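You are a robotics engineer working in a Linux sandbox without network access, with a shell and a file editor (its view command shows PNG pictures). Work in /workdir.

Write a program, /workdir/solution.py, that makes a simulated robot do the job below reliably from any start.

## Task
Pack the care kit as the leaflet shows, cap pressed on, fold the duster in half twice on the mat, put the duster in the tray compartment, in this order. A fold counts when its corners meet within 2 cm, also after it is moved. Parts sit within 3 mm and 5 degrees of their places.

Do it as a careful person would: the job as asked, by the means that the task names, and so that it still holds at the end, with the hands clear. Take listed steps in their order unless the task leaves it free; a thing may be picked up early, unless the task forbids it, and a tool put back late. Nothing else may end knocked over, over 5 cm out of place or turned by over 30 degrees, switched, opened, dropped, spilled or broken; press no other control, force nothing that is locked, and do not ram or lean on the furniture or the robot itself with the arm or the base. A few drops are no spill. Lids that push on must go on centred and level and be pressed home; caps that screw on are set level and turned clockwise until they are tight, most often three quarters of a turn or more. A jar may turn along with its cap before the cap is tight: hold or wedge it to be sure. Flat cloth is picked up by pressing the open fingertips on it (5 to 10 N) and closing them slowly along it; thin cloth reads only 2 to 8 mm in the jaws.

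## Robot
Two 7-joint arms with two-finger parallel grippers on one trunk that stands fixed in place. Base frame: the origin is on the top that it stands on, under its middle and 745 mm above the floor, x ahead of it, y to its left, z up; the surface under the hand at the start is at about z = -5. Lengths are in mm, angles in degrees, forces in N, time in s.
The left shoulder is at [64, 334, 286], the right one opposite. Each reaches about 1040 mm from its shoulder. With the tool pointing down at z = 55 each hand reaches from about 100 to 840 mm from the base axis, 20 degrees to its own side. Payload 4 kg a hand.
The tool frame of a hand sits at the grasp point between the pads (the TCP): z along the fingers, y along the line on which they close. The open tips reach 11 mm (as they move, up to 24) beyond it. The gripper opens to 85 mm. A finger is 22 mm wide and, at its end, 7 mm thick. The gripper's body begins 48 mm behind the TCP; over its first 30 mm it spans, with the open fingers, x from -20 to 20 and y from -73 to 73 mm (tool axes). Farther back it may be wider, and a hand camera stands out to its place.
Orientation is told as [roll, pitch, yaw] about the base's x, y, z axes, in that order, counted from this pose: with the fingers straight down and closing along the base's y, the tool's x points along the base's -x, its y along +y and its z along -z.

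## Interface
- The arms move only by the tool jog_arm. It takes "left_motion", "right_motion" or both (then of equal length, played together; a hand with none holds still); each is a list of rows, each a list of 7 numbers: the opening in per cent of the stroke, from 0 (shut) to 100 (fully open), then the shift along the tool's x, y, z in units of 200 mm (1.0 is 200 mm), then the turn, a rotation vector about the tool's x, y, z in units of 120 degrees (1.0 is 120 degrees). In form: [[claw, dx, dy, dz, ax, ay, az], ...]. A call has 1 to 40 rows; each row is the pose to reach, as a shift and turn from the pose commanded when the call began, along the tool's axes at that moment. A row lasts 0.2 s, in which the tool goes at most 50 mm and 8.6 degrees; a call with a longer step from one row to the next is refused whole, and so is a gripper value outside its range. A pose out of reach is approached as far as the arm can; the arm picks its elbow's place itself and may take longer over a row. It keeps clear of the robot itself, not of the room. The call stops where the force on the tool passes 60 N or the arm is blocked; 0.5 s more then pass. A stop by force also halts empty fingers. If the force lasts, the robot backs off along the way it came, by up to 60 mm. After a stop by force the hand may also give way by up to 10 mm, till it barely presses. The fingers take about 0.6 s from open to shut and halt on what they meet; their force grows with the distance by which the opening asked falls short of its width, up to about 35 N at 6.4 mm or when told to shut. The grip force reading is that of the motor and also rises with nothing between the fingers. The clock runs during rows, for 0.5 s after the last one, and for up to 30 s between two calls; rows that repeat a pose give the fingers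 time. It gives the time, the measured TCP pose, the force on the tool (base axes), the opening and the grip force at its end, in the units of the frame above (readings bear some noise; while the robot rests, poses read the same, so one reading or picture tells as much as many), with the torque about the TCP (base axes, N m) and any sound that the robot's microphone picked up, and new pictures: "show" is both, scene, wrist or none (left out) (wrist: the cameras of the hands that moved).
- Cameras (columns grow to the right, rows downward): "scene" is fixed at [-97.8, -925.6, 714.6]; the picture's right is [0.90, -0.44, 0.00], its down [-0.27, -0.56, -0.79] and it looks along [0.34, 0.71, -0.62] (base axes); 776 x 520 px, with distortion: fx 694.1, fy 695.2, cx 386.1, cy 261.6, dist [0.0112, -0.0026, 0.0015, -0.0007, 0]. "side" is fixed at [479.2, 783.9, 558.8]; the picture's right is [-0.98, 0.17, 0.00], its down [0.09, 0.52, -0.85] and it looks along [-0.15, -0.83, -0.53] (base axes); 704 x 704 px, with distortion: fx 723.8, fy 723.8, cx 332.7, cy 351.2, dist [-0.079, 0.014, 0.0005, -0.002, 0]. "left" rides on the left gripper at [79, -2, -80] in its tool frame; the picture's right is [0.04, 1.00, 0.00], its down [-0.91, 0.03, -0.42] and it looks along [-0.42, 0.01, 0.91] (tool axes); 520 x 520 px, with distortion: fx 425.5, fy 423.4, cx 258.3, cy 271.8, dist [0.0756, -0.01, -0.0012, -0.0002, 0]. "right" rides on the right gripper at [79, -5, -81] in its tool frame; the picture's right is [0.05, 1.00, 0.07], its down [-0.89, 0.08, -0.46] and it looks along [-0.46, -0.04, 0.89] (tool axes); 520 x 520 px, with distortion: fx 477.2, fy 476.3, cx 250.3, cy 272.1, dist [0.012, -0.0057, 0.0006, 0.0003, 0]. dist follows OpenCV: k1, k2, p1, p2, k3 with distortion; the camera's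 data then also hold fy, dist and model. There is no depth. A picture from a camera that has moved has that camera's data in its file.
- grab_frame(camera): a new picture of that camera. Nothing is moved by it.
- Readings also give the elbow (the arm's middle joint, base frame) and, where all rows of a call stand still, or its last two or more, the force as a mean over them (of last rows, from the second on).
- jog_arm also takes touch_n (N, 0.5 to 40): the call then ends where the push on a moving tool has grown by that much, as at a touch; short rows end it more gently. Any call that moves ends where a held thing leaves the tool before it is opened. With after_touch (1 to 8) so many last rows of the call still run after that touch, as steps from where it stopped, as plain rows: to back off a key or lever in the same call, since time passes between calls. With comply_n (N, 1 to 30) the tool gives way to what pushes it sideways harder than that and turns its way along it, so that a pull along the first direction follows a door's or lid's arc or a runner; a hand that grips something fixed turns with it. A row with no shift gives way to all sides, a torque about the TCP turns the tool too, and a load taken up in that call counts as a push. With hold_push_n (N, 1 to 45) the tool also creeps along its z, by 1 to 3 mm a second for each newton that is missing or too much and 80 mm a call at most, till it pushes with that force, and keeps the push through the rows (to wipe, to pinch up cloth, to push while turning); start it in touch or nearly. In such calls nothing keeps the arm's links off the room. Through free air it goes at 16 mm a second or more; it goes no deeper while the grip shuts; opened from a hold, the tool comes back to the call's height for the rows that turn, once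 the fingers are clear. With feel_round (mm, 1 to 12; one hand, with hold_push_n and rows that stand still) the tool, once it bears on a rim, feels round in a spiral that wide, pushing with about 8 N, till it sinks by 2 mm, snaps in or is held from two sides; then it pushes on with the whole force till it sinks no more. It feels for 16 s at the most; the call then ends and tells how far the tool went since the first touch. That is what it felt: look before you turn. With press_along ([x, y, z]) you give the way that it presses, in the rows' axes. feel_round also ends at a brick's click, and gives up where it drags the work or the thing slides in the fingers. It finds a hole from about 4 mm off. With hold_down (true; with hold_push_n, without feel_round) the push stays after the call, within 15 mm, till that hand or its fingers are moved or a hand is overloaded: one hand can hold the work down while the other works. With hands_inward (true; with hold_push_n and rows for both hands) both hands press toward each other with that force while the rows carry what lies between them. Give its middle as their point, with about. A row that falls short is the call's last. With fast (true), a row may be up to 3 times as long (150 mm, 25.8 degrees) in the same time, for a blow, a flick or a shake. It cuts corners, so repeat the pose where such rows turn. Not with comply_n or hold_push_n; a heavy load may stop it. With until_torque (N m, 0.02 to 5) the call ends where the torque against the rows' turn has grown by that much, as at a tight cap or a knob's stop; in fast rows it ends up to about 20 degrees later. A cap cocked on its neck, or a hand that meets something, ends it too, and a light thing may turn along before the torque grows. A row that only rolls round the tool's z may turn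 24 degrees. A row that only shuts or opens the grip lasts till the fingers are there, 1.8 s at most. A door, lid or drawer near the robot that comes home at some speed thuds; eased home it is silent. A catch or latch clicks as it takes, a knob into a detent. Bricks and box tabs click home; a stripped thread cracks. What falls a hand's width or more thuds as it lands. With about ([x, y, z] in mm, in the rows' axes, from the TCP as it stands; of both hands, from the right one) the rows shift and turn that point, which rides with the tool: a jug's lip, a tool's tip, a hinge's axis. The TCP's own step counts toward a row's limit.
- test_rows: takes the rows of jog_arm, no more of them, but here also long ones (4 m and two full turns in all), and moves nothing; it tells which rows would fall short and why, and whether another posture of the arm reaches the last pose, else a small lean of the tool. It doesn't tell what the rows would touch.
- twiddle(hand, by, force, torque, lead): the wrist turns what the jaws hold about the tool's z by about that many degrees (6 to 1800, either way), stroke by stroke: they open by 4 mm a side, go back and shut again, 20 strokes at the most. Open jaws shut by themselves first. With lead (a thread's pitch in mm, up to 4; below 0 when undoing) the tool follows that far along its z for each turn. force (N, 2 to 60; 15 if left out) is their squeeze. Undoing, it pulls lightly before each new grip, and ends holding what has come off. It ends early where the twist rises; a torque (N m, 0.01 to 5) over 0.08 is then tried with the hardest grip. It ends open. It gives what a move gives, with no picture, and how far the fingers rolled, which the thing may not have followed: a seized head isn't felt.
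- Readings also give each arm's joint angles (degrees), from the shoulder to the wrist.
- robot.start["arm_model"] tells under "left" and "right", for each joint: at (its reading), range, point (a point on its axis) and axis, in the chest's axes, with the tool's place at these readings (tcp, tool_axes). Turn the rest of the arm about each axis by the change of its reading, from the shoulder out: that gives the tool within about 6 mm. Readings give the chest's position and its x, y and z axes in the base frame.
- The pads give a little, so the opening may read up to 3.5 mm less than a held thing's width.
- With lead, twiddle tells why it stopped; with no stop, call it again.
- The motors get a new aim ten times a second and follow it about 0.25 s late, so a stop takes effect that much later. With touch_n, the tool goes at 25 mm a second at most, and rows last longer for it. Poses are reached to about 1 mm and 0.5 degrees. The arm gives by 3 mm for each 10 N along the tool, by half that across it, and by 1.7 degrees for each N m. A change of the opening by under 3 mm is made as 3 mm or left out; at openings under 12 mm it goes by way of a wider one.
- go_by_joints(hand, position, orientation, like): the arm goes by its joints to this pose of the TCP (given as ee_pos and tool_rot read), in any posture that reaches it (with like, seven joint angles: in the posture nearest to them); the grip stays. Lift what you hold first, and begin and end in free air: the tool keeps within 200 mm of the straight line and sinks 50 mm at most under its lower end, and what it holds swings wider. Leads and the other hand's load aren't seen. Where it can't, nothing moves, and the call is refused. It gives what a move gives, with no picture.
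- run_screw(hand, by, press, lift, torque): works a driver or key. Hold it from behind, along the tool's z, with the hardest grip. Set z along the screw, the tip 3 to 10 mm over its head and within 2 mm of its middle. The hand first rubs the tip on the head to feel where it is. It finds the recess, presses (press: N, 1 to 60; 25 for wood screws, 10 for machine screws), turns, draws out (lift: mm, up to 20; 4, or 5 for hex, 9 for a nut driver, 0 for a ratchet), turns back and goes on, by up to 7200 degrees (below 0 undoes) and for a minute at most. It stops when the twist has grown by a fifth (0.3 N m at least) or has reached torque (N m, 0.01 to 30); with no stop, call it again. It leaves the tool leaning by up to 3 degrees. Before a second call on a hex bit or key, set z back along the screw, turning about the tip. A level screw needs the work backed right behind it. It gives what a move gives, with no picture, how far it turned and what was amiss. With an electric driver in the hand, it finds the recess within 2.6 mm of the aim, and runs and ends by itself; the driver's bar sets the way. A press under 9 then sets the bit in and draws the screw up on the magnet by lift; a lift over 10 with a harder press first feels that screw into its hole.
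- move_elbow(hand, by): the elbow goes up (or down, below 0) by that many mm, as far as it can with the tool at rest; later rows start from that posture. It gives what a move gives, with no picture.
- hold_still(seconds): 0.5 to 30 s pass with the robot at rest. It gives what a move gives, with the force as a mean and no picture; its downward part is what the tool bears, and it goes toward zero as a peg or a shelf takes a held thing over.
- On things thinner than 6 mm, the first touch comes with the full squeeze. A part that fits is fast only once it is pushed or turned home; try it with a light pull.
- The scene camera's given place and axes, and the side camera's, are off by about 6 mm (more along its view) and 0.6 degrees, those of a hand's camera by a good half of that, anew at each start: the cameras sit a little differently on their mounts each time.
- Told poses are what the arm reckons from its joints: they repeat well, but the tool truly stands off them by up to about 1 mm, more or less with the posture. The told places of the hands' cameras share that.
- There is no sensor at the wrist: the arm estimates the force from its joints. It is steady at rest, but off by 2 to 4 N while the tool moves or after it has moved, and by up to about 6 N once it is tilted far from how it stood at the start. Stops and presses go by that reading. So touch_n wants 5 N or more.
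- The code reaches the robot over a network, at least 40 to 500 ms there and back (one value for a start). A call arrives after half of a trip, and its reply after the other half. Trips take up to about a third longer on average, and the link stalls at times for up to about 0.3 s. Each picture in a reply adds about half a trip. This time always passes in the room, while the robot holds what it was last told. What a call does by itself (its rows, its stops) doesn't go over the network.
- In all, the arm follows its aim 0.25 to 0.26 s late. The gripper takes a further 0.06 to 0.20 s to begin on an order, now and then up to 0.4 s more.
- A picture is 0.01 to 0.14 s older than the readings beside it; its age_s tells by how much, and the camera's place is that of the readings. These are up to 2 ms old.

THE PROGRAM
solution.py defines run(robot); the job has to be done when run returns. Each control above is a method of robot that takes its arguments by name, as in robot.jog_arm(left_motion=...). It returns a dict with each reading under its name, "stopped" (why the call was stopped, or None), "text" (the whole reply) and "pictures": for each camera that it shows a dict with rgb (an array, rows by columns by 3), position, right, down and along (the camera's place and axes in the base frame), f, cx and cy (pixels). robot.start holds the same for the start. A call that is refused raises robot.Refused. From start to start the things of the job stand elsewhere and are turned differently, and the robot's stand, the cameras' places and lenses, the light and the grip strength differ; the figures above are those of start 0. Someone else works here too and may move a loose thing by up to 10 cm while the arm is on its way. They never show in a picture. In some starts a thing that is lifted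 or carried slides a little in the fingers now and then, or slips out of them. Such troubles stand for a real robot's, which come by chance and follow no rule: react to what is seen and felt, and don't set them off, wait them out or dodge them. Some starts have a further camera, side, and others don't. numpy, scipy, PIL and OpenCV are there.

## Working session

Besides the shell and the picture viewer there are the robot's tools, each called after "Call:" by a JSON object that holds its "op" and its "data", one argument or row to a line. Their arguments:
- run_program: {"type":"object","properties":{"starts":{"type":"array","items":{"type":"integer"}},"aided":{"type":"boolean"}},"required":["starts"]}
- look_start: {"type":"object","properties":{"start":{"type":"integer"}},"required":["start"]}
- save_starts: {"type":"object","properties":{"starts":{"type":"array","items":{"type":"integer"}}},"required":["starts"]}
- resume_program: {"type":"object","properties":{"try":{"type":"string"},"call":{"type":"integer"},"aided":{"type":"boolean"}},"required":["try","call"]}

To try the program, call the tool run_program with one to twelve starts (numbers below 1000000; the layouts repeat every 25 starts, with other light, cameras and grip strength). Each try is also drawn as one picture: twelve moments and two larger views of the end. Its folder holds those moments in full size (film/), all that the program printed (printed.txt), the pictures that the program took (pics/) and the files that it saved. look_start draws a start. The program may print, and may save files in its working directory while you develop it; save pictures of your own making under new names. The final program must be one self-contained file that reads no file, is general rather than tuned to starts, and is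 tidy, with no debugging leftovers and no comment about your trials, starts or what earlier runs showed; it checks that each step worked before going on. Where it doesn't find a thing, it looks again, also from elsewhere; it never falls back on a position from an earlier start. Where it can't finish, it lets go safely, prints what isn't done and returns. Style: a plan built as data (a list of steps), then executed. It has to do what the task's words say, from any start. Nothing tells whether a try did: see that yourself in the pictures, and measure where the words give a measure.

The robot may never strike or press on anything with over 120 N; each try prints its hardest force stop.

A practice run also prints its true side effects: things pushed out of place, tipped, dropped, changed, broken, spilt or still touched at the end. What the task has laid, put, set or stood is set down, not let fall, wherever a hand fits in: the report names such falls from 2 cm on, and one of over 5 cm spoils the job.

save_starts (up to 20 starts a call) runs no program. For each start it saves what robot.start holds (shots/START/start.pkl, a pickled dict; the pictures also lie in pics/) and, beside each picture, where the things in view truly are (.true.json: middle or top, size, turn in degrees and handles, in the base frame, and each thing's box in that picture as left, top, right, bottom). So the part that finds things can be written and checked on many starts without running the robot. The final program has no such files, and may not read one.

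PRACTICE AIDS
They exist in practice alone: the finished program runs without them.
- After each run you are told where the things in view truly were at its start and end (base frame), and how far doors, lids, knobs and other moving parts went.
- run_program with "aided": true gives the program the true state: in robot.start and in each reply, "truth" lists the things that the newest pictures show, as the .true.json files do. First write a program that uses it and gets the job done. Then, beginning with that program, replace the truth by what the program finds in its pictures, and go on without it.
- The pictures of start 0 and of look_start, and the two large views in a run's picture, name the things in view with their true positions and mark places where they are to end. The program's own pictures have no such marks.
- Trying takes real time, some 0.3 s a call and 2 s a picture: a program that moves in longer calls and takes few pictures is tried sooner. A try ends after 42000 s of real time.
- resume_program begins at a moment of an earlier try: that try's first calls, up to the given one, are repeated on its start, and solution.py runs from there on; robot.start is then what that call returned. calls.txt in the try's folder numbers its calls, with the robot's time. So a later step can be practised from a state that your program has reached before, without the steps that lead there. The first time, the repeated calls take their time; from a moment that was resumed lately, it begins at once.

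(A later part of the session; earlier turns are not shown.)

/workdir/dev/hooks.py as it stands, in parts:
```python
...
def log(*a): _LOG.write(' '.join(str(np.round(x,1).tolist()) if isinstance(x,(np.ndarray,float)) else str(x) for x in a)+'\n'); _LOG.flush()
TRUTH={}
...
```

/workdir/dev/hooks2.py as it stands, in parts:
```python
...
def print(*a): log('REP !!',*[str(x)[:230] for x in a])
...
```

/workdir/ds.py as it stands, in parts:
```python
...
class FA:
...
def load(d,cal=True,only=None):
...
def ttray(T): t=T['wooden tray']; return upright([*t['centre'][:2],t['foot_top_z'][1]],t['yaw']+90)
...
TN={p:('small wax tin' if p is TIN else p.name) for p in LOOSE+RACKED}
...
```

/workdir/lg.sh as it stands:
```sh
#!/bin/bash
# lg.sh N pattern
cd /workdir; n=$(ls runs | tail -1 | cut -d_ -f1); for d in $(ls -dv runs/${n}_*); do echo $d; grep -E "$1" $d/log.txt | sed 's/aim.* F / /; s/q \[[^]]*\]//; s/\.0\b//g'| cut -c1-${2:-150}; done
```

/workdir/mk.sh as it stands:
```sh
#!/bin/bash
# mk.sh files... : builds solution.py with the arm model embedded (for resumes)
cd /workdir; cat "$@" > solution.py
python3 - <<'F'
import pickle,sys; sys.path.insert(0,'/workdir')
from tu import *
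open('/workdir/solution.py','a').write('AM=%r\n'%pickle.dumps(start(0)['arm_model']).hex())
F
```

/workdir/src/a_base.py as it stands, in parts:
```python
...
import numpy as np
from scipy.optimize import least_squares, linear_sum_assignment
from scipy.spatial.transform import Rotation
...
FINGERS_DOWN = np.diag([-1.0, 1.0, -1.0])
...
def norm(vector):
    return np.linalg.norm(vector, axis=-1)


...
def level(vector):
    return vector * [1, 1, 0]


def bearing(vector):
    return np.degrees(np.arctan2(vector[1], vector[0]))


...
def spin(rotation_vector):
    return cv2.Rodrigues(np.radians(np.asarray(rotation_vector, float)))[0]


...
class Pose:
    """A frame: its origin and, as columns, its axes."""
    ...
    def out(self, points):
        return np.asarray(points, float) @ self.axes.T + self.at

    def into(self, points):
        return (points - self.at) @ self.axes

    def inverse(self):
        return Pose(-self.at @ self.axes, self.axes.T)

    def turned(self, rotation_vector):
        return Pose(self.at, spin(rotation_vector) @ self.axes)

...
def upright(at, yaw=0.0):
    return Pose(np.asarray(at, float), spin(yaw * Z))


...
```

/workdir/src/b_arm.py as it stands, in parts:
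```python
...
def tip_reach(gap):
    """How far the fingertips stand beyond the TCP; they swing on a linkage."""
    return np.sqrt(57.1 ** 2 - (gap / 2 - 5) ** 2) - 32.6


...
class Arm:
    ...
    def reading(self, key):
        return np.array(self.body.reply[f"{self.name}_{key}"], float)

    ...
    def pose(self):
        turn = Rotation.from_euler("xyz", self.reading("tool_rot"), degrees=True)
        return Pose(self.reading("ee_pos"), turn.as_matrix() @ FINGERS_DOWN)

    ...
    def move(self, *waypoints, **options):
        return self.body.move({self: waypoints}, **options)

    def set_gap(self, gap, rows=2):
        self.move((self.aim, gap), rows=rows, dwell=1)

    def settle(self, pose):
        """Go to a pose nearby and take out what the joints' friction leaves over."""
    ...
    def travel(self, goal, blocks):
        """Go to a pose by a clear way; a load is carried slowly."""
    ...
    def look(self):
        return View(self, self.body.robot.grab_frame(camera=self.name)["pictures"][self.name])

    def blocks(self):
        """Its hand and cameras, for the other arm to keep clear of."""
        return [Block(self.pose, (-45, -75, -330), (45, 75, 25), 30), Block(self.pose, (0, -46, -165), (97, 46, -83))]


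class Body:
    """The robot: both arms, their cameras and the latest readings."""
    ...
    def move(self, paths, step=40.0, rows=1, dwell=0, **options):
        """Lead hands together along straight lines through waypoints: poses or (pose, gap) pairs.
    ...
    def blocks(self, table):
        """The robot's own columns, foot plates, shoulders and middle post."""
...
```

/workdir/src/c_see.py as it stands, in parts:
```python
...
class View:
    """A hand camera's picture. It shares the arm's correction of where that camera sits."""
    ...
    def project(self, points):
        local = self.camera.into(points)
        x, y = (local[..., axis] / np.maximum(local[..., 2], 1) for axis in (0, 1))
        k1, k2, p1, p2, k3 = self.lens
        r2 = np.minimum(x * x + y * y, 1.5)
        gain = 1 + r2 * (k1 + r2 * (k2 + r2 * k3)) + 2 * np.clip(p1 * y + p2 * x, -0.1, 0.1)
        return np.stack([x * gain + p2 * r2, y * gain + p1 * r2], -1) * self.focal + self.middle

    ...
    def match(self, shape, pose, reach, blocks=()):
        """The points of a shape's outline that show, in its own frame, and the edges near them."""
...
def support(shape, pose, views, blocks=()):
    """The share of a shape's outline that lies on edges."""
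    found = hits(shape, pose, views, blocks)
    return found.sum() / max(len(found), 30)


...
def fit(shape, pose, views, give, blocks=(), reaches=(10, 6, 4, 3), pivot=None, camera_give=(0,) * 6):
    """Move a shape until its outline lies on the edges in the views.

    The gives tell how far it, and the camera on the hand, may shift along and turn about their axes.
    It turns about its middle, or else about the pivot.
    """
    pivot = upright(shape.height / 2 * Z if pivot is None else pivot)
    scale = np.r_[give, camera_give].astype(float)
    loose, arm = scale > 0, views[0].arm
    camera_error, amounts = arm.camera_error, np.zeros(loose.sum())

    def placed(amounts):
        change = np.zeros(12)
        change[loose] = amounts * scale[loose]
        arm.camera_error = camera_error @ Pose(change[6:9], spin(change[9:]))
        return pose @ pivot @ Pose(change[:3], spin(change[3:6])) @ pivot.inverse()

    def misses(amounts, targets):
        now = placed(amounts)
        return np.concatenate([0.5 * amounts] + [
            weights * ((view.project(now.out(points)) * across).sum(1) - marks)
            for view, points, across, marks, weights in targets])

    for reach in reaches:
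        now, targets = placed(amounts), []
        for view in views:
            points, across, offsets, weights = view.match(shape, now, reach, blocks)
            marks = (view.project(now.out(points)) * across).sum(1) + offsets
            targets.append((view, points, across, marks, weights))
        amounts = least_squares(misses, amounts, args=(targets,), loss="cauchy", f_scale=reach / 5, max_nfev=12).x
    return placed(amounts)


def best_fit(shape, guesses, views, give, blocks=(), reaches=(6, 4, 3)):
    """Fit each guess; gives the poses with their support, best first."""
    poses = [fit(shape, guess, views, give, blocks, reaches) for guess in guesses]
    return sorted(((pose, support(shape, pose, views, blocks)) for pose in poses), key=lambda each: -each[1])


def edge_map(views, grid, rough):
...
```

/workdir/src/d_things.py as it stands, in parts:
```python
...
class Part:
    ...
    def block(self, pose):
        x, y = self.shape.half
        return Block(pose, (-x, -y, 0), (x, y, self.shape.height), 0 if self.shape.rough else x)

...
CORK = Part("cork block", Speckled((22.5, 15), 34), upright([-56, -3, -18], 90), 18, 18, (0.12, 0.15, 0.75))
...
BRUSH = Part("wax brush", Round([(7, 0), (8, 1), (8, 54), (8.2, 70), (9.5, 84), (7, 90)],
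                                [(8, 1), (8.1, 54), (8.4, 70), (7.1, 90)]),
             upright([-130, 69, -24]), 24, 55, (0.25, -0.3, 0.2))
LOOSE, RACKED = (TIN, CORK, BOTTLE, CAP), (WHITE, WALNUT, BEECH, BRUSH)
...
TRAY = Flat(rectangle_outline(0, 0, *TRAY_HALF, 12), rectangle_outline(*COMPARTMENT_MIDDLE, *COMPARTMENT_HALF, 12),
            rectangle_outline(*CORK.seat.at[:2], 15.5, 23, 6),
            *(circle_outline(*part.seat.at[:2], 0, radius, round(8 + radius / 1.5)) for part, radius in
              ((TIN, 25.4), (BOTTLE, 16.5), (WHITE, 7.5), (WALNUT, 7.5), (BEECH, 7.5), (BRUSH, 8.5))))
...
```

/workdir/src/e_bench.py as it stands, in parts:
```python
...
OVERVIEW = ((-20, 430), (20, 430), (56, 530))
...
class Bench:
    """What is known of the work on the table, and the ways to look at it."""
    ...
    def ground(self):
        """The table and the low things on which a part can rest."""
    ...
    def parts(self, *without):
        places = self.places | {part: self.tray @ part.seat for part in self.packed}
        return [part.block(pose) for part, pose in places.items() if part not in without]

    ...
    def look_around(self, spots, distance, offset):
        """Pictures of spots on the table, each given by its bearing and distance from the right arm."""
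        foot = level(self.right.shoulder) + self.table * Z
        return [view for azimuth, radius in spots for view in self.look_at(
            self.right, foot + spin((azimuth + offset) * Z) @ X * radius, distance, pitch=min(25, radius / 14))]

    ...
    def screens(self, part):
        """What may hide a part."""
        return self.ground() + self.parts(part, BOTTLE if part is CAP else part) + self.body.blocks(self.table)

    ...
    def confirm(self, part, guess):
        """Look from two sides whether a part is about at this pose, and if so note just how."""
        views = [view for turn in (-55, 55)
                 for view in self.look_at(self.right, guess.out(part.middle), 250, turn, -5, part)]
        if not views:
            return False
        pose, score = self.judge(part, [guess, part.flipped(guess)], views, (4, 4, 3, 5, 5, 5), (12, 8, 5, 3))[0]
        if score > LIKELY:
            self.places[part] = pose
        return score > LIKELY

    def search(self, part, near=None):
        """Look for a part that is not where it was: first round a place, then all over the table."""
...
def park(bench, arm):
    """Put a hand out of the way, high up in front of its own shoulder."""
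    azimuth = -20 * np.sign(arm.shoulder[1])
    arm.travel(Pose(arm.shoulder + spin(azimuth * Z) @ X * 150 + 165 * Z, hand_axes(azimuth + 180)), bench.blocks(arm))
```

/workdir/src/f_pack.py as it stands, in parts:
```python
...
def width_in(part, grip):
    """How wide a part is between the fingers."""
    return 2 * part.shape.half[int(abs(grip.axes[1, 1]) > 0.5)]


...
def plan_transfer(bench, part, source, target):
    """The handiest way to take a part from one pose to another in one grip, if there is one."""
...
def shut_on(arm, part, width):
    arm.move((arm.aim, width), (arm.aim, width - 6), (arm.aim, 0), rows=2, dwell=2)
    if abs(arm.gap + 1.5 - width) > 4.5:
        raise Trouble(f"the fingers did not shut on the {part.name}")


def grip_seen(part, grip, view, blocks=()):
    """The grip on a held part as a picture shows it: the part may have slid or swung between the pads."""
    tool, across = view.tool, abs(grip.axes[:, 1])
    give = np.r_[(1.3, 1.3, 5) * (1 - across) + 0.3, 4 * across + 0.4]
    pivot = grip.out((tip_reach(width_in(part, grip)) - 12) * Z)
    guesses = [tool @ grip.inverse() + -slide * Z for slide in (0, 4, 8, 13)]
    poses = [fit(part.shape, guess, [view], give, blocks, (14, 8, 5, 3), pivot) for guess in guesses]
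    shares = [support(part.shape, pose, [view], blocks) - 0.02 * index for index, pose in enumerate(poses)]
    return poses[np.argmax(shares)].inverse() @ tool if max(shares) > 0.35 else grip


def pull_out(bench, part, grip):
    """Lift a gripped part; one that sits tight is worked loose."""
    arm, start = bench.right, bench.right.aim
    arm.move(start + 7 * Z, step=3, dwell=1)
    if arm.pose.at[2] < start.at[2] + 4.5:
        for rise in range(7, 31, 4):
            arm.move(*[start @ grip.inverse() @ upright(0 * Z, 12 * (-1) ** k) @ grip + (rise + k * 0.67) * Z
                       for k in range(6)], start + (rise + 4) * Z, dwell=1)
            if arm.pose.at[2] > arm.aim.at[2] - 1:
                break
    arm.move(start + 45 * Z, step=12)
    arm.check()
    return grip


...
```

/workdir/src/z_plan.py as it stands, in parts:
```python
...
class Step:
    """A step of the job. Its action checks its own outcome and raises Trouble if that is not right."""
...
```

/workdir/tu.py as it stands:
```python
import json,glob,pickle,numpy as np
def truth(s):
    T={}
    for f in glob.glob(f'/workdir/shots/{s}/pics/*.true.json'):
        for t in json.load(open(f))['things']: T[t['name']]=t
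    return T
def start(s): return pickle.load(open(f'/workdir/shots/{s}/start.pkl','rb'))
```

```bash
cd /workdir; f(){ grep -E "$2" runs/034_start$1/log.txt | sed "s/\['[a-z_]*', //; s/TR //; s/([0-9.]*s)//; s/\.0\b//g" | cut -c1-135; }; echo 19; f 19 "^TR.*brush" | head -8; echo 10; f 10 "^TR.*(proud_by.*brush)" | head -6; f 10 "^TR grip_seen walnut" | head -3; echo 18; f 18 "^TR grip_seen walnut" | head -6; echo 24; f 24 "^TR (grip_seen bottle|plan.*cap)" | head -8;  f 24 "^TR.*beech" | sed -n '6,12p'; echo 1; f 1 "^(TR|REP).*cap" | sed -n '4,22p'
```

```text
19
judge 'read_rack'] wax brush [0.38] [-0.4, -0.6, 0.9] tilt 0 0 
judge 'read_rack'] wax brush [-0.15] [50.3, 1.5, 0.3] tilt 0 0 
judge 'read_rack'] wax brush [-0.53] [100.5, 3.7, 3.6] tilt 0 0 
judge 'read_rack'] wax brush [0.17] [149.8, 6.4, 0.7] tilt 0 0 
judge 'sightings'] wax brush [0.14, 0.06, -0.05] [-214, 337.4, -3.9] tilt 0 0 
judge 'sightings'] wax brush [0.26, 0.23, 0.24] [169.4, 151.6, -49.6] tilt 91 0 
judge 'confirm'] wax brush [0.09, 0.08] [166.1, 157.3, -46] tilt 85 0 
judge 'confirm'] wax brush [0.03, -0.01] [150.8, 155.2, -48.3] tilt 88 0 
10
judge 'proud_by'] wax brush [0.62, 0.62, 0.45] [-0.6, -1.3, 2.9] tilt 1 0 
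proud_by wax brush 1.4 0 
judge 'proud_by'] wax brush [0.64, 0.64, 0.41] [-0.3, -1, 3.1] tilt 1 0 
proud_by wax brush 1.5 0 
judge 'proud_by'] wax brush [0.61, 0.61, 0.5] [-0.5, -1.1, 3.4] tilt 1 0 
proud_by wax brush 1.5 0 
grip_seen walnut wax stick [1.7, -0.7, -1.9] [0.5, -0, -0] 93 [-3.2, 0.5, -0.3] tilt 1 1 
grip_seen walnut wax stick [0.4, -0.2, -0.6] [-0.2, 0.2, -0] 92 [-2.4, -2.9, -0.4] tilt 0 0 
grip_seen walnut wax stick [-6, 0.2, 2.7] [0.2, 2.7, -0] 82 [0.4, 1, 2.2] tilt 3 1 
18
grip_seen walnut wax stick [-0.1, -0.2, -0.2] [0.1, 0.4, -0] 91 [-1.4, 0.4, 0.5] tilt 0 0 
grip_seen walnut wax stick [-0.2, -0.1, -0.4] [-0.2, 0.3, 0] 95 [-1.3, -1.6, -0.4] tilt 0 0 
grip_seen walnut wax stick [-7.3, 0.4, 2.2] [0.1, 2.2, 0] 73 [2.2, 4, 2.3] tilt 2 0 
grip_seen walnut wax stick [-0.2, 0.1, 0.3] [0.5, 1, -0] 96 [-1.9, 0.2, 0.1] tilt 0 0 
grip_seen walnut wax stick [-0.2, -0.6, -0.2] [-0.4, 0.2, -0] 96 [-1.1, -1.1, 0.3] tilt 0 1 
grip_seen walnut wax stick [-7, 0.5, 1.9] [0.1, 2.1, 0] 74 [1.5, 3.5, 1.4] tilt 2 0 
24
plan_transfer bottle cap 22 pitch -35 
grip_seen bottle cap [3.7, 0.1, -1.4] [0.1, 2.3, 0] 49 [3.5, -3.3, -1.7] tilt 1 0 
grip_seen bottle cap [-6.9, -1.5, 0.6] [-0.2, 9, -0] 56 [-0.3, 1.6, -1.5] tilt 9 2 
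grip_seen bottle cap [-3.1, -0.7, 0.7] [-0.2, -1.3, -0] 54 [2.8, 3.4, -0.2] tilt 2 8 
plan_transfer bottle cap 20.5 pitch -30 
grip_seen bottle cap [1.3, 0.4, -1.1] [0, 0.2, 0] 86 [0.8, -1.6, -1] tilt 3 0 
grip_seen bottle cap [-4.9, 0.6, 3.2] [0.3, 1.8, 0] 59 [3, 0.5, 2] tilt 2 3 
grip_seen bottle cap [-0.5, -0, -0] [0, -0.1, -0] 61 [3.2, 0.5, 2.5] tilt 0 1 
judge 'approach'] beech wax stick [0.88] [1.3, -1.2, 1.1] tilt 1 0 
grip_seen beech wax stick [2, 0.5, -2.3] [-0.1, -0.5, 0] 92 [-1.1, -0.9, -0.8] tilt 0 0 
grip_seen beech wax stick [0.8, 0.3, -0.6] [0.2, 0.1, 0] 82 [0.3, -1.7, -1.8] tilt 0 0 
grip_seen beech wax stick [-5.3, 0.7, 3.3] [0.7, 1.9, 0] 79 [2.5, 1.6, 1.8] tilt 2 0 
judge 'sightings'] beech wax stick [0.78, 0.52, 0.53] [0.6, -0.5, 0.6] tilt 88 90 
judge 'confirm'] beech wax stick [0.79, 0.8] [0.1, -0.4, -0.5] tilt 90 90 
plan_transfer beech wax stick None 
1
plan_transfer bottle cap 27.3 pitch -45 
judge 'approach'] bottle cap [0.65] [1.3, -1.7, 1.5] tilt 1 0 
grip_seen bottle cap [0.5, -0.5, 0.3] [0, -2.1, -0] 62 [1.7, -1.2, 1.5] tilt 1 0 
REP !! pack the bottle cap: the right arm was stopped: stopped in row 29 (right hand): the held thing left the tool; the commanded pose
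judge 'sightings'] bottle cap [0.37, 0.19, 0.17] [-1, -0.4, 0.5] tilt 16 90 
judge 'confirm'] bottle cap [0.49, 0.31] [0.4, 0.5, 0.3] tilt 12 90 
plan_transfer bottle cap 45.8 pitch -25 
judge 'approach'] bottle cap [0.63] [2.7, 13.7, 10.3] tilt 41 90 
REP !! pack the bottle cap: the fingers met something above the bottle cap
judge 'sightings'] bottle cap [0.56, 0.52, 0.17] [-1.7, 1.1, -0.4] tilt 7 90 
judge 'confirm'] bottle cap [0.55, 0.34] [-0, -0.4, 0.8] tilt 14 90 
plan_transfer bottle cap 37 pitch -25 
judge 'approach'] bottle cap [0.27] [1.6, -2.3, -1.8] tilt 15 90 
REP !! pack the bottle cap: the bottle cap is not where it was
judge 'sightings'] bottle cap [0.48, 0.16, 0.18] [-1.7, 0.7, -5.8] tilt 11 90 
judge 'confirm'] bottle cap [0.54, 0.35] [-0, 0, -0.2] tilt 12 90 
plan_transfer bottle cap 44.1 pitch -25 
judge 'approach'] bottle cap [0.25] [2.1, -2.3, -1.5] tilt 17 90 
REP !! pack the bottle cap: the bottle cap is not where it was
```

```bash
cd /workdir && cat >> ds.py <<'F'
def runs(*ns): return [d for n in ns for d in sorted(glob.glob('/workdir/runs/%03d_*'%n),key=lambda d:int(d.split('start')[1]))]
def load2(d,pat=''):
    import re; o=[]; T={}
    for e in pickle.load(open(d+'/data.pkl','rb')):
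        T={**T,**{t['name']:t for t in e['truth'] or []}}
        if not re.search(pat,e['tag']): continue
        a=FA(); h=a.name=e['hand']; a.camera_error=Pose(*e['cam']); r=e['reply']
        a.pose=Pose(np.array(r[h+'_ee_pos']),Rotation.from_euler('xyz',r[h+'_tool_rot'],degrees=True).as_matrix()@FINGERS_DOWN); a.gap=r[h+'_finger_gap']
        v=View(a,{**e['pic'],'rgb':cv2.imdecode(e['pic']['rgb'],1)}); v.tag=e['tag']; v.T=T; v.n=e['n']; v.e=e; o.append(v)
    return o
def step_at(d,n):
    S=pickle.load(open(d+'/states.pkl','rb')); k=[k for k in S if S[k]['n']<n][-1]; return k,S[k]
def sbench(s):
    b=Bench.__new__(Bench); b.body=Body.__new__(Body); b.body.left=b.left=FA(); b.body.right=b.right=FA()
    b.left.shoulder=np.array([60,330,286.]); b.right.shoulder=np.array([60,-330,286.]); N={p.name:p for p in TN}
    for k in('tray','mat','rack','leaflet'): setattr(b,k,s[k] and Pose(*s[k]))
    b.places={N[k]:Pose(*v) for k,v in s['places'].items()}; b.packed=[N[k] for k in s['packed']]; return b
F
cat > /tmp/a.py <<'F'
exec(open('/workdir/ds.py').read())
for d in runs(33,34):
    V=load2(d,'approach|pick|hover'); last=None
    for v in V:
        k,s=step_at(d,v.n); p=[p for p in TN if k.endswith(p.name)][0]; t=v.T[TN[p]]
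        if 'approach' in v.tag or v.arm.gap<5: last=None; continue
        c=v.tool.into(np.array(t['centre']))
        if last is not None and (norm(c-last)>2.4 or t['tilt']>3): print(d[-8:],v.n,p.name,v.tag[-5:],(c-last).round(1),'world',(v.tool.axes@(c-last)).round(1),t['tilt'])
        last=c
F
python3 /tmp/a.py; for d in runs/03[34]_*; do echo -n "${d: -7} "; awk '/REP STEP pack/{printf "%s ",n; n=0} /touch_n.: 6/{n++} END{print n}' $d/log.txt; done
```

```text
_start21 144 cork block hover [ 1.6 -0.6  1.8] world [ 1.2 -0.3 -2.1] 1
_start24 151 cork block hover [-0.  -0.4  2.4] world [-0.3  0.  -2.4] 1
4_start8 115 wax tin hover [-1.   0.2  2.2] world [-0.6 -0.8 -2.2] 1
_start10 507 wax brush hover [ 0.2 -0.6 -0.2] world [-0.5  0.5  0.1] 4
_start14 146 cork block hover [ 1.2 -0.2  3.2] world [ 0.3  0.6 -3.4] 2
_start14 190 oil bottle hover [-0.1 -0.7 -0.4] world [0.6 0.4 0.4] 5
_start14 418 wax brush hover [ 0.6 -0.2 -0.8] world [1.  0.1 0.2] 5
_start14 423 wax brush hover [-0.4 -0.6  0.2] world [-0.4  0.7  0.1] 6
_start18 700 wax brush hover [0.7 0.5 0.8] world [ 0.5 -0.2 -1.1] 4
_start24 288 bottle cap hover [ 0.2 -0.7  0.9] world [-0.8  0.3 -0.7] 8
start21  1 4 1 1 1 1 8 1
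start24  1 1 9 0
_start1  1 2 1 0
start10  1 1 1 1 1 20 1 12
start14  1 2 3 1 1 1 1 1
start15  2 1 2 8 1 1 1 1
start18  1 6 1 1 1 39 1 1
start19 
start24  1 15 1 80 1 1 18
_start8  1 3 1 1 4 1 2 1
```

```bash
cd /workdir && python3 - <<'F'
s=open('src/c_see.py').read()
a=s.index('    def misses'); b=s.index('def best_fit')
s=s[:a]+'''    def misses(amounts, targets):
        now = placed(amounts)
        return np.concatenate([[]] + [(view.project(now.out(points)) * across).sum(1) - marks
                                      for view, points, across, marks in targets])

    for reach in reaches:
        now, targets, sureness = placed(amounts), [], []
        for view in views:
            points, across, offsets, weights = view.match(shape, now, reach, blocks)
            targets.append((view, points, across, (view.project(now.out(points)) * across).sum(1) + offsets))
            sureness = np.r_[sureness, weights]
        first = misses(amounts, targets)
        slopes = np.array([(misses(amounts + step, targets) - first) / 0.01 for step in 0.01 * np.eye(len(amounts))])
        change = 0 * amounts
        for tolerance in reach * np.array([1, 0.5, 0.3, 0.2, 0.2, 0.2]):
            weighted = slopes * sureness ** 2 / (1 + ((first + change @ slopes) / tolerance) ** 2)
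            change = -np.linalg.solve(weighted @ slopes.T + np.eye(len(amounts)), weighted @ first + amounts)
        amounts = amounts + change
    return placed(amounts)


'''+s[b:]
s=s.replace("    loose, arm = scale > 0, views[0].arm\n","    if not views:\n        return pose\n    loose, arm = scale > 0, views[0].arm\n")
open('src/c_see.py','w').write(s)
s=open('src/f_pack.py').read()
a=s.index('def grip_seen'); b=s.index('def pull_out')
s=s[:a]+'''def grip_seen(part, grip, view, blocks=(), sway=0.1):
    """The grip on a held part as a picture shows it: the part may have slid down or swung between the pads."""
    tool, across = view.tool, abs(grip.axes[:, 1])
    held = tool @ grip.inverse()
    give = np.r_[sway + 0.15 * across + 4 * abs(held.axes[2]), 0.15 + 6 * sway * across]
    pivot = grip.out((tip_reach(width_in(part, grip)) - 12) * Z)
    poses = [fit(part.shape, held + -slide * Z, [view], give, blocks, (10, 6, 4, 3), pivot) for slide in range(0, 15, 3)]
    shares = [support(part.shape, pose, [view], blocks) - 0.005 * norm(pose.at - held.at) for pose in poses]
    return poses[np.argmax(shares)].inverse() @ tool if max(shares) > 0.3 else grip


'''+s[b:]
open('src/f_pack.py','w').write(s)
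F
sed -i 's/import least_squares, linear/import linear/' src/a_base.py
cat > /tmp/a.py <<'F'
exec(open('/workdir/ds.py').read())
import re
R={}
for d in runs(33,34):
    V=load2(d,'approach|pick|hover|find_parts/confirm|read_rack'); g=None
    L={int(m[1]):Pose(np.array(eval(m[2])),Rotation.from_euler('xyz',eval(m[3]),degrees=True).as_matrix()@FINGERS_DOWN) for l in open(d+'/log.txt') if (m:=re.match(r"#(\d+) t\S+ jog r \{'touch_n': 9\} (\[.*?\]) (\[.*?\])",l))}
    for v in V:
        if 'find_parts' in v.tag: continue
        k,s=step_at(d,v.n); p=[p for p in TN if k.endswith(p.name)][0]; t=v.T[TN[p]]; b=sbench(s)
        if 'approach' in v.tag:
            g=None; q=b.places[p]
            if norm(q.out(p.middle)-t['centre'])>5 or t['tilt']>3 or not [n for n in L if v.n<n<v.n+7]: continue
            q=upright(q.out(p.middle)-p.middle,q.yaw)
            q=fit(p.shape,q,[v],(4,4,.1,0,0,4),b.screens(p),(16,10,6,4)); tool=L[min(n for n in L if n>v.n)]
            if p is not CORK: q=upright(q.at,bearing(tool.axes[:,1])-90)
            q=q+-tool.axes[:,1]*tool.into(q.out(p.middle))[1]; g=q.inverse()@tool; G={w:g for w in (0,.1,.25)}; i=0; continue
        if g is None or v.arm.gap<5: continue
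        i+=1
        for w in G:
            if w and i<3: G[w]=grip_seen(p,G[w] if 0 else g,v,b.ground() if i==1 else (),w)
        if i==3:
            scr=b.parts(p)+[p.block(v.tool@g.inverse())]
            tr=fit(TRAY,b.tray,[v],(5,5,.1,0,0,.7),scr,(16,8,4,3),level(p.seat.at)); te=tr.at-ttray(v.T).at
            A=spin((bearing(v.tool.axes[:,1])+90)*Z)
            R.setdefault(p.name,[]).append([np.r_[((v.tool@G[w].inverse()).out(p.middle)-t['centre']-te)@A,support(p.shape,v.tool@G[w].inverse(),[v])] for w in G])
for k in R:
    E=np.array(R[k]); print(k[:8],len(E),*['%s±%s'%(E[:,j].mean(0).round(1),E[:,j,:3].std(0).round(1)) for j in range(3)])
F
python3 /tmp/a.py
```

```text
wax tin 8 [ 0.1 -0.1  1.5  0.5]±[0.5 0.6 1. ] [ 0.1 -0.1  1.   0.7]±[0.5 0.3 0.9] [-0.1 -0.   0.8  0.7]±[0.3 0.3 0.8]
cork blo 7 [0.3 0.  2.3 0.6]±[0.7 0.5 1.5] [0.1 0.  0.3 0.8]±[0.6 0.3 1.3] [-0.2 -0.   0.1  0.8]±[0.6 0.3 1.3]
oil bott 9 [0.3 0.1 0.6 0.4]±[0.9 0.6 0.4] [0.2 0.  0.7 0.5]±[0.8 0.5 0.6] [0.  0.1 0.5 0.5]±[0.7 0.5 0.5]
bottle c 11 [0.5 0.2 1.1 0.4]±[0.7 0.4 0.5] [0.5 0.1 0.9 0.5]±[0.7 0.4 0.6] [0.3 0.1 0.6 0.5]±[0.8 0.4 0.7]
white wa 7 [-0.1 -0.3  0.6  0.6]±[0.6 0.5 0.9] [-0.2 -0.1  0.7  0.7]±[0.6 0.5 0.7] [-0.2 -0.1  0.6  0.7]±[0.6 0.5 0.7]
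walnut w 10 [-0.1 -0.2  0.9  0.5]±[0.4 0.4 1. ] [-0.3  0.1  0.3  0.8]±[0.3 0.2 0.8] [-0.4  0.1  0.2  0.8]±[0.3 0.2 0.8]
beech wa 6 [ 0.2 -0.5  0.6  0.6]±[0.3 0.7 0.6] [ 0.1 -0.5  0.5  0.7]±[0.3 0.3 0.5] [-0.  -0.6  0.4  0.7]±[0.3 0.3 0.5]
wax brus 5 [-0.4 -0.4  6.9  0.4]±[4.2 0.4 3.8] [-0.3 -0.3 -0.9  0.6]±[3.9 0.5 3. ] [-0.5 -0.3  1.6  0.6]±[3.2 0.5 5.8]
```

```bash
cd /workdir && cat > dev/tb.py <<'F'

def tpose(n): t=TRUTH[n]; return upright([*t['centre'][:2],t['foot_top_z'][0]],t['yaw'])
def truth_bench(b,attempt=0):
    T=TRUTH; park(b,b.left)
    if not all(k in T for k in list(TN.values())+['mat','tray compartment','duster']): b.look_around(OVERVIEW,600,0)
    z=T['mat']['top'][2]-3; c=T['tray compartment']
    b.tray=upright([*c['top'][:2],z+30],c['yaw']+90)@upright(-70*X); b.mat=upright(T['mat']['top'],T['mat']['yaw']+90)
    b.leaflet=tpose('leaflet').turned(90*Z)@upright(-95*X) if 'leaflet' in T else b.mat@upright([197,-200,-3])
    S=[tpose(TN[p]) for p in RACKED]; b.rack=upright(level(np.mean([s.at for s in S],0))+(z+18)*Z,S[0].yaw+90)
    b.places={p:tpose(TN[p]) for p in TN if TN[p] in T}; b.searching=False
F
cat > dev/x.py <<'F'

def exp(b,attempt):
    p=BRUSH; R=b.right; t=plan_transfer(b,p,b.places[p],b.tray@p.seat); G=t.source@t.grip
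    R.set_gap(30); R.travel(G+85*Z,b.blocks(R)); R.settle(G+60*Z); R.move(G,step=10); R.settle(G); shut_on(R,p,16); z0=TRUTH[p.name]['centre'][2]
    o=[]
    for h in range(4,44,3):
        R.move(G+h*Z,step=1.5,dwell=2); R.look()
        o.append('%d:%.0f/%.0f/%.0fN/%d'%(h,R.pose.at[2]-G.at[2],TRUTH[p.name]['centre'][2]-z0,-R.reading('force')[2],TRUTH[p.name]['tilt']))
        if R.reading('force')[2]>-3: break
    log('REP',float(R.reading('finger_force')),*o)
PLAN=[Step('t',truth_bench),Step('x',exp,(),1)]
F
./mk.sh src/[a-z]_*.py dev/hooks.py dev/hooks2.py dev/tb.py dev/x.py
```

```text
(no output)
```

Call:
{"op": "run_program", "data": {
  "starts": [18,24,19],
  "aided": true
}}

```text
start 18: the program ran to its end; ended at 53 s after 41 calls; force stops 0; side effects: ck brush is still touched; picture: runs/035_start18/film.png
truly, at the start (base frame, mm): small wax tin middle [519.0, -257.0, 7.0], turned -101.0 degrees; cork block middle [213.0, -293.0, 10.0], turned 66.0 degrees; oil bottle middle [359.0, -273.0, 35.0], turned 131.0 degrees; wax brush middle [185.0, -344.0, 42.0], turned -88.0 degrees; beech wax stick middle [335.0, -340.0, 27.0], turned -88.0 degrees; walnut wax stick middle [235.0, -343.0, 27.0], turned -88.0 degrees; white wax stick middle [285.0, -341.0, 27.0], turned -88.0 degrees; bottle cap middle [392.0, -395.0, 2.0], turned 71.0 degrees; duster middle [309.0, 195.0, -3.0], its own corners [[151.0, 307.0, -3.0], [192.0, 40.0, -3.0], [466.0, 82.0, -3.0], [425.0, 350.0, -3.0]], 99% lying open; mat top [294.0, 209.0, -4.0], turned -88.0 degrees; tray compartment top [376.0, -118.0, -1.0], turned -95.0 degrees; leaflet middle [594.0, 13.0, 126.0], turned -88.0 degrees; wooden tray middle [306.0, -113.0, 8.0], turned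 -95.0 degrees
truly, at the end (base frame, mm): small wax tin middle [519.0, -257.0, 7.0], turned -101.0 degrees; cork block middle [213.0, -293.0, 10.0], turned 66.0 degrees; oil bottle middle [359.0, -273.0, 35.0], turned 131.0 degrees; wax brush middle [182.0, -343.0, 60.0], turned -98.0 degrees; beech wax stick middle [335.0, -340.0, 27.0], turned -88.0 degrees; walnut wax stick middle [235.0, -343.0, 27.0], turned -88.0 degrees; white wax stick middle [285.0, -341.0, 27.0], turned -88.0 degrees; bottle cap middle [392.0, -395.0, 2.0], turned 71.0 degrees; duster middle [309.0, 195.0, -3.0], its own corners [[151.0, 307.0, -3.0], [192.0, 40.0, -3.0], [466.0, 82.0, -3.0], [425.0, 350.0, -3.0]], 99% lying open; tray compartment top [376.0, -118.0, -1.0], turned -95.0 degrees; wooden tray middle [306.0, -113.0, 8.0], turned -95.0 degrees

start 24: the program ran to its end; ended at 54 s after 43 calls; force stops 0; side effects: ck brush is still touched; picture: runs/035_start24/film.png
truly, at the start (base frame, mm): small wax tin middle [454.0, -326.0, 6.0], turned -38.0 degrees; cork block middle [390.0, -493.0, 9.0], turned -175.0 degrees; oil bottle middle [381.0, -287.0, 34.0], turned 4.0 degrees; wax brush middle [269.0, -361.0, 41.0], turned -93.0 degrees; beech wax stick middle [319.0, -363.0, 26.0], turned -93.0 degrees; walnut wax stick middle [219.0, -358.0, 26.0], turned -93.0 degrees; white wax stick middle [369.0, -366.0, 26.0], turned -93.0 degrees; bottle cap middle [3.0, -241.0, 0.0], turned 21.0 degrees; duster middle [369.0, 156.0, -4.0], its own corners [[217.0, 274.0, -5.0], [245.0, 6.0, -5.0], [522.0, 35.0, -5.0], [493.0, 305.0, -5.0]], 99% lying open; mat top [371.0, 185.0, -5.0], turned -93.0 degrees; tray compartment top [433.0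, -139.0, -2.0], turned -91.0 degrees; leaflet middle [655.0, -35.0, 124.0], turned -93.0 degrees; wooden tray middle [363.0, -137.0, 7.0], turned -91.0 degrees
truly, at the end (base frame, mm): small wax tin middle [454.0, -326.0, 6.0], turned -38.0 degrees; cork block middle [390.0, -493.0, 9.0], turned -175.0 degrees; oil bottle middle [381.0, -287.0, 34.0], turned 4.0 degrees; wax brush middle [269.0, -360.0, 51.0], turned -92.0 degrees; beech wax stick middle [319.0, -363.0, 26.0], turned -93.0 degrees; walnut wax stick middle [219.0, -358.0, 26.0], turned -93.0 degrees; white wax stick middle [369.0, -366.0, 26.0], turned -93.0 degrees; bottle cap middle [3.0, -241.0, 0.0], turned 21.0 degrees; duster middle [369.0, 156.0, -4.0], its own corners [[217.0, 274.0, -5.0], [245.0, 6.0, -5.0], [522.0, 35.0, -5.0], [493.0, 305.0, -5.0]], 99% lying open; mat top [371.0, 185.0, -5.0], turned -93.0 degrees; tray compartment top [433.0, -139.0, -2.0], turned -91.0 degrees; wooden tray middle [363.0, -137.0, 7.0], turned -91.0 degrees

start 19: the program ran to its end; ended at 45 s after 35 calls; force stops 0; side effects: ck brush is still touched; picture: runs/035_start19/film.png
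truly, at the start (base frame, mm): small wax tin middle [415.0, -424.0, 5.0], turned 115.0 degrees; cork block middle [595.0, -327.0, 8.0], turned -140.0 degrees; oil bottle middle [173.0, -186.0, 33.0], turned -149.0 degrees; wax brush middle [275.0, -368.0, 40.0], turned -87.0 degrees; beech wax stick middle [425.0, -359.0, 25.0], turned -87.0 degrees; walnut wax stick middle [325.0, -365.0, 25.0], turned -87.0 degrees; white wax stick middle [375.0, -362.0, 25.0], turned -87.0 degrees; bottle cap middle [131.0, -292.0, 0.0], turned 50.0 degrees; duster middle [356.0, 205.0, -4.0], its own corners [[196.0, 313.0, -5.0], [244.0, 47.0, -5.0], [517.0, 96.0, -5.0], [469.0, 363.0, -5.0]], 99% lying open; mat top [366.0, 188.0, -6.0], turned -87.0 degrees; tray compartment top [460.0, -106.0, -3.0], turned -86.0 degrees; leaflet middle [669.0, -18.0, 124.0], turned -87.0 degrees; wooden tray middle [390.0, -112.0, 6.0], turned -86.0 degrees
truly, at the end (base frame, mm): small wax tin middle [415.0, -424.0, 5.0], turned 115.0 degrees; cork block middle [595.0, -327.0, 8.0], turned -140.0 degrees; oil bottle middle [173.0, -186.0, 33.0], turned -149.0 degrees; wax brush middle [275.0, -368.0, 61.0], turned -86.0 degrees; beech wax stick middle [425.0, -359.0, 25.0], turned -87.0 degrees; walnut wax stick middle [325.0, -365.0, 25.0], turned -87.0 degrees; white wax stick middle [375.0, -362.0, 25.0], turned -87.0 degrees; bottle cap middle [131.0, -292.0, 0.0], turned 50.0 degrees; duster middle [356.0, 205.0, -4.0], its own corners [[196.0, 313.0, -5.0], [244.0, 47.0, -5.0], [517.0, 96.0, -5.0], [469.0, 363.0, -5.0]], 99% lying open; mat top [366.0, 188.0, -6.0], turned -87.0 degrees; tray compartment top [460.0, -106.0, -3.0], turned -86.0 degrees; wooden tray middle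 [390.0, -112.0, 6.0], turned -86.0 degrees
```

```bash
cd /workdir && ./lg.sh "^(REP [^SE]|TR plan)" 400
```

```text
runs/035_start18
TR plan_transfer wax brush 18.3 pitch -30 (0.4s)
REP 27.9 4:1/1/14N/0 7:2/1/20N/0 10:4/2/21N/0 13:7/3/22N/1 16:11/4/23N/1 19:13/5/24N/1 22:16/6/24N/2 25:20/7/24N/2 28:23/8/23N/3 31:26/9/22N/4 34:29/10/23N/4 37:33/11/21N/5 40:41/19/2N/6
runs/035_start19
TR plan_transfer wax brush 7.3 pitch -10 (0.3s)
REP 29.2 4:0/1/10N/0 7:1/1/16N/0 10:3/2/23N/0 13:5/3/24N/0 16:7/4/25N/0 19:10/5/27N/0 22:13/6/29N/0 25:15/8/30N/1 28:18/10/31N/1 31:31/21/-0N/1
runs/035_start24
TR plan_transfer wax brush 9.5 pitch -15 (0.4s)
REP 22 4:1/0/9N/0 7:1/1/17N/0 10:3/2/22N/0 13:6/3/24N/0 16:9/4/24N/0 19:13/5/23N/0 22:18/6/17N/0 25:21/6/16N/0 28:24/7/16N/0 31:27/8/16N/1 34:30/8/16N/0 37:33/9/16N/0 40:36/10/17N/0 43:39/10/16N/1
```

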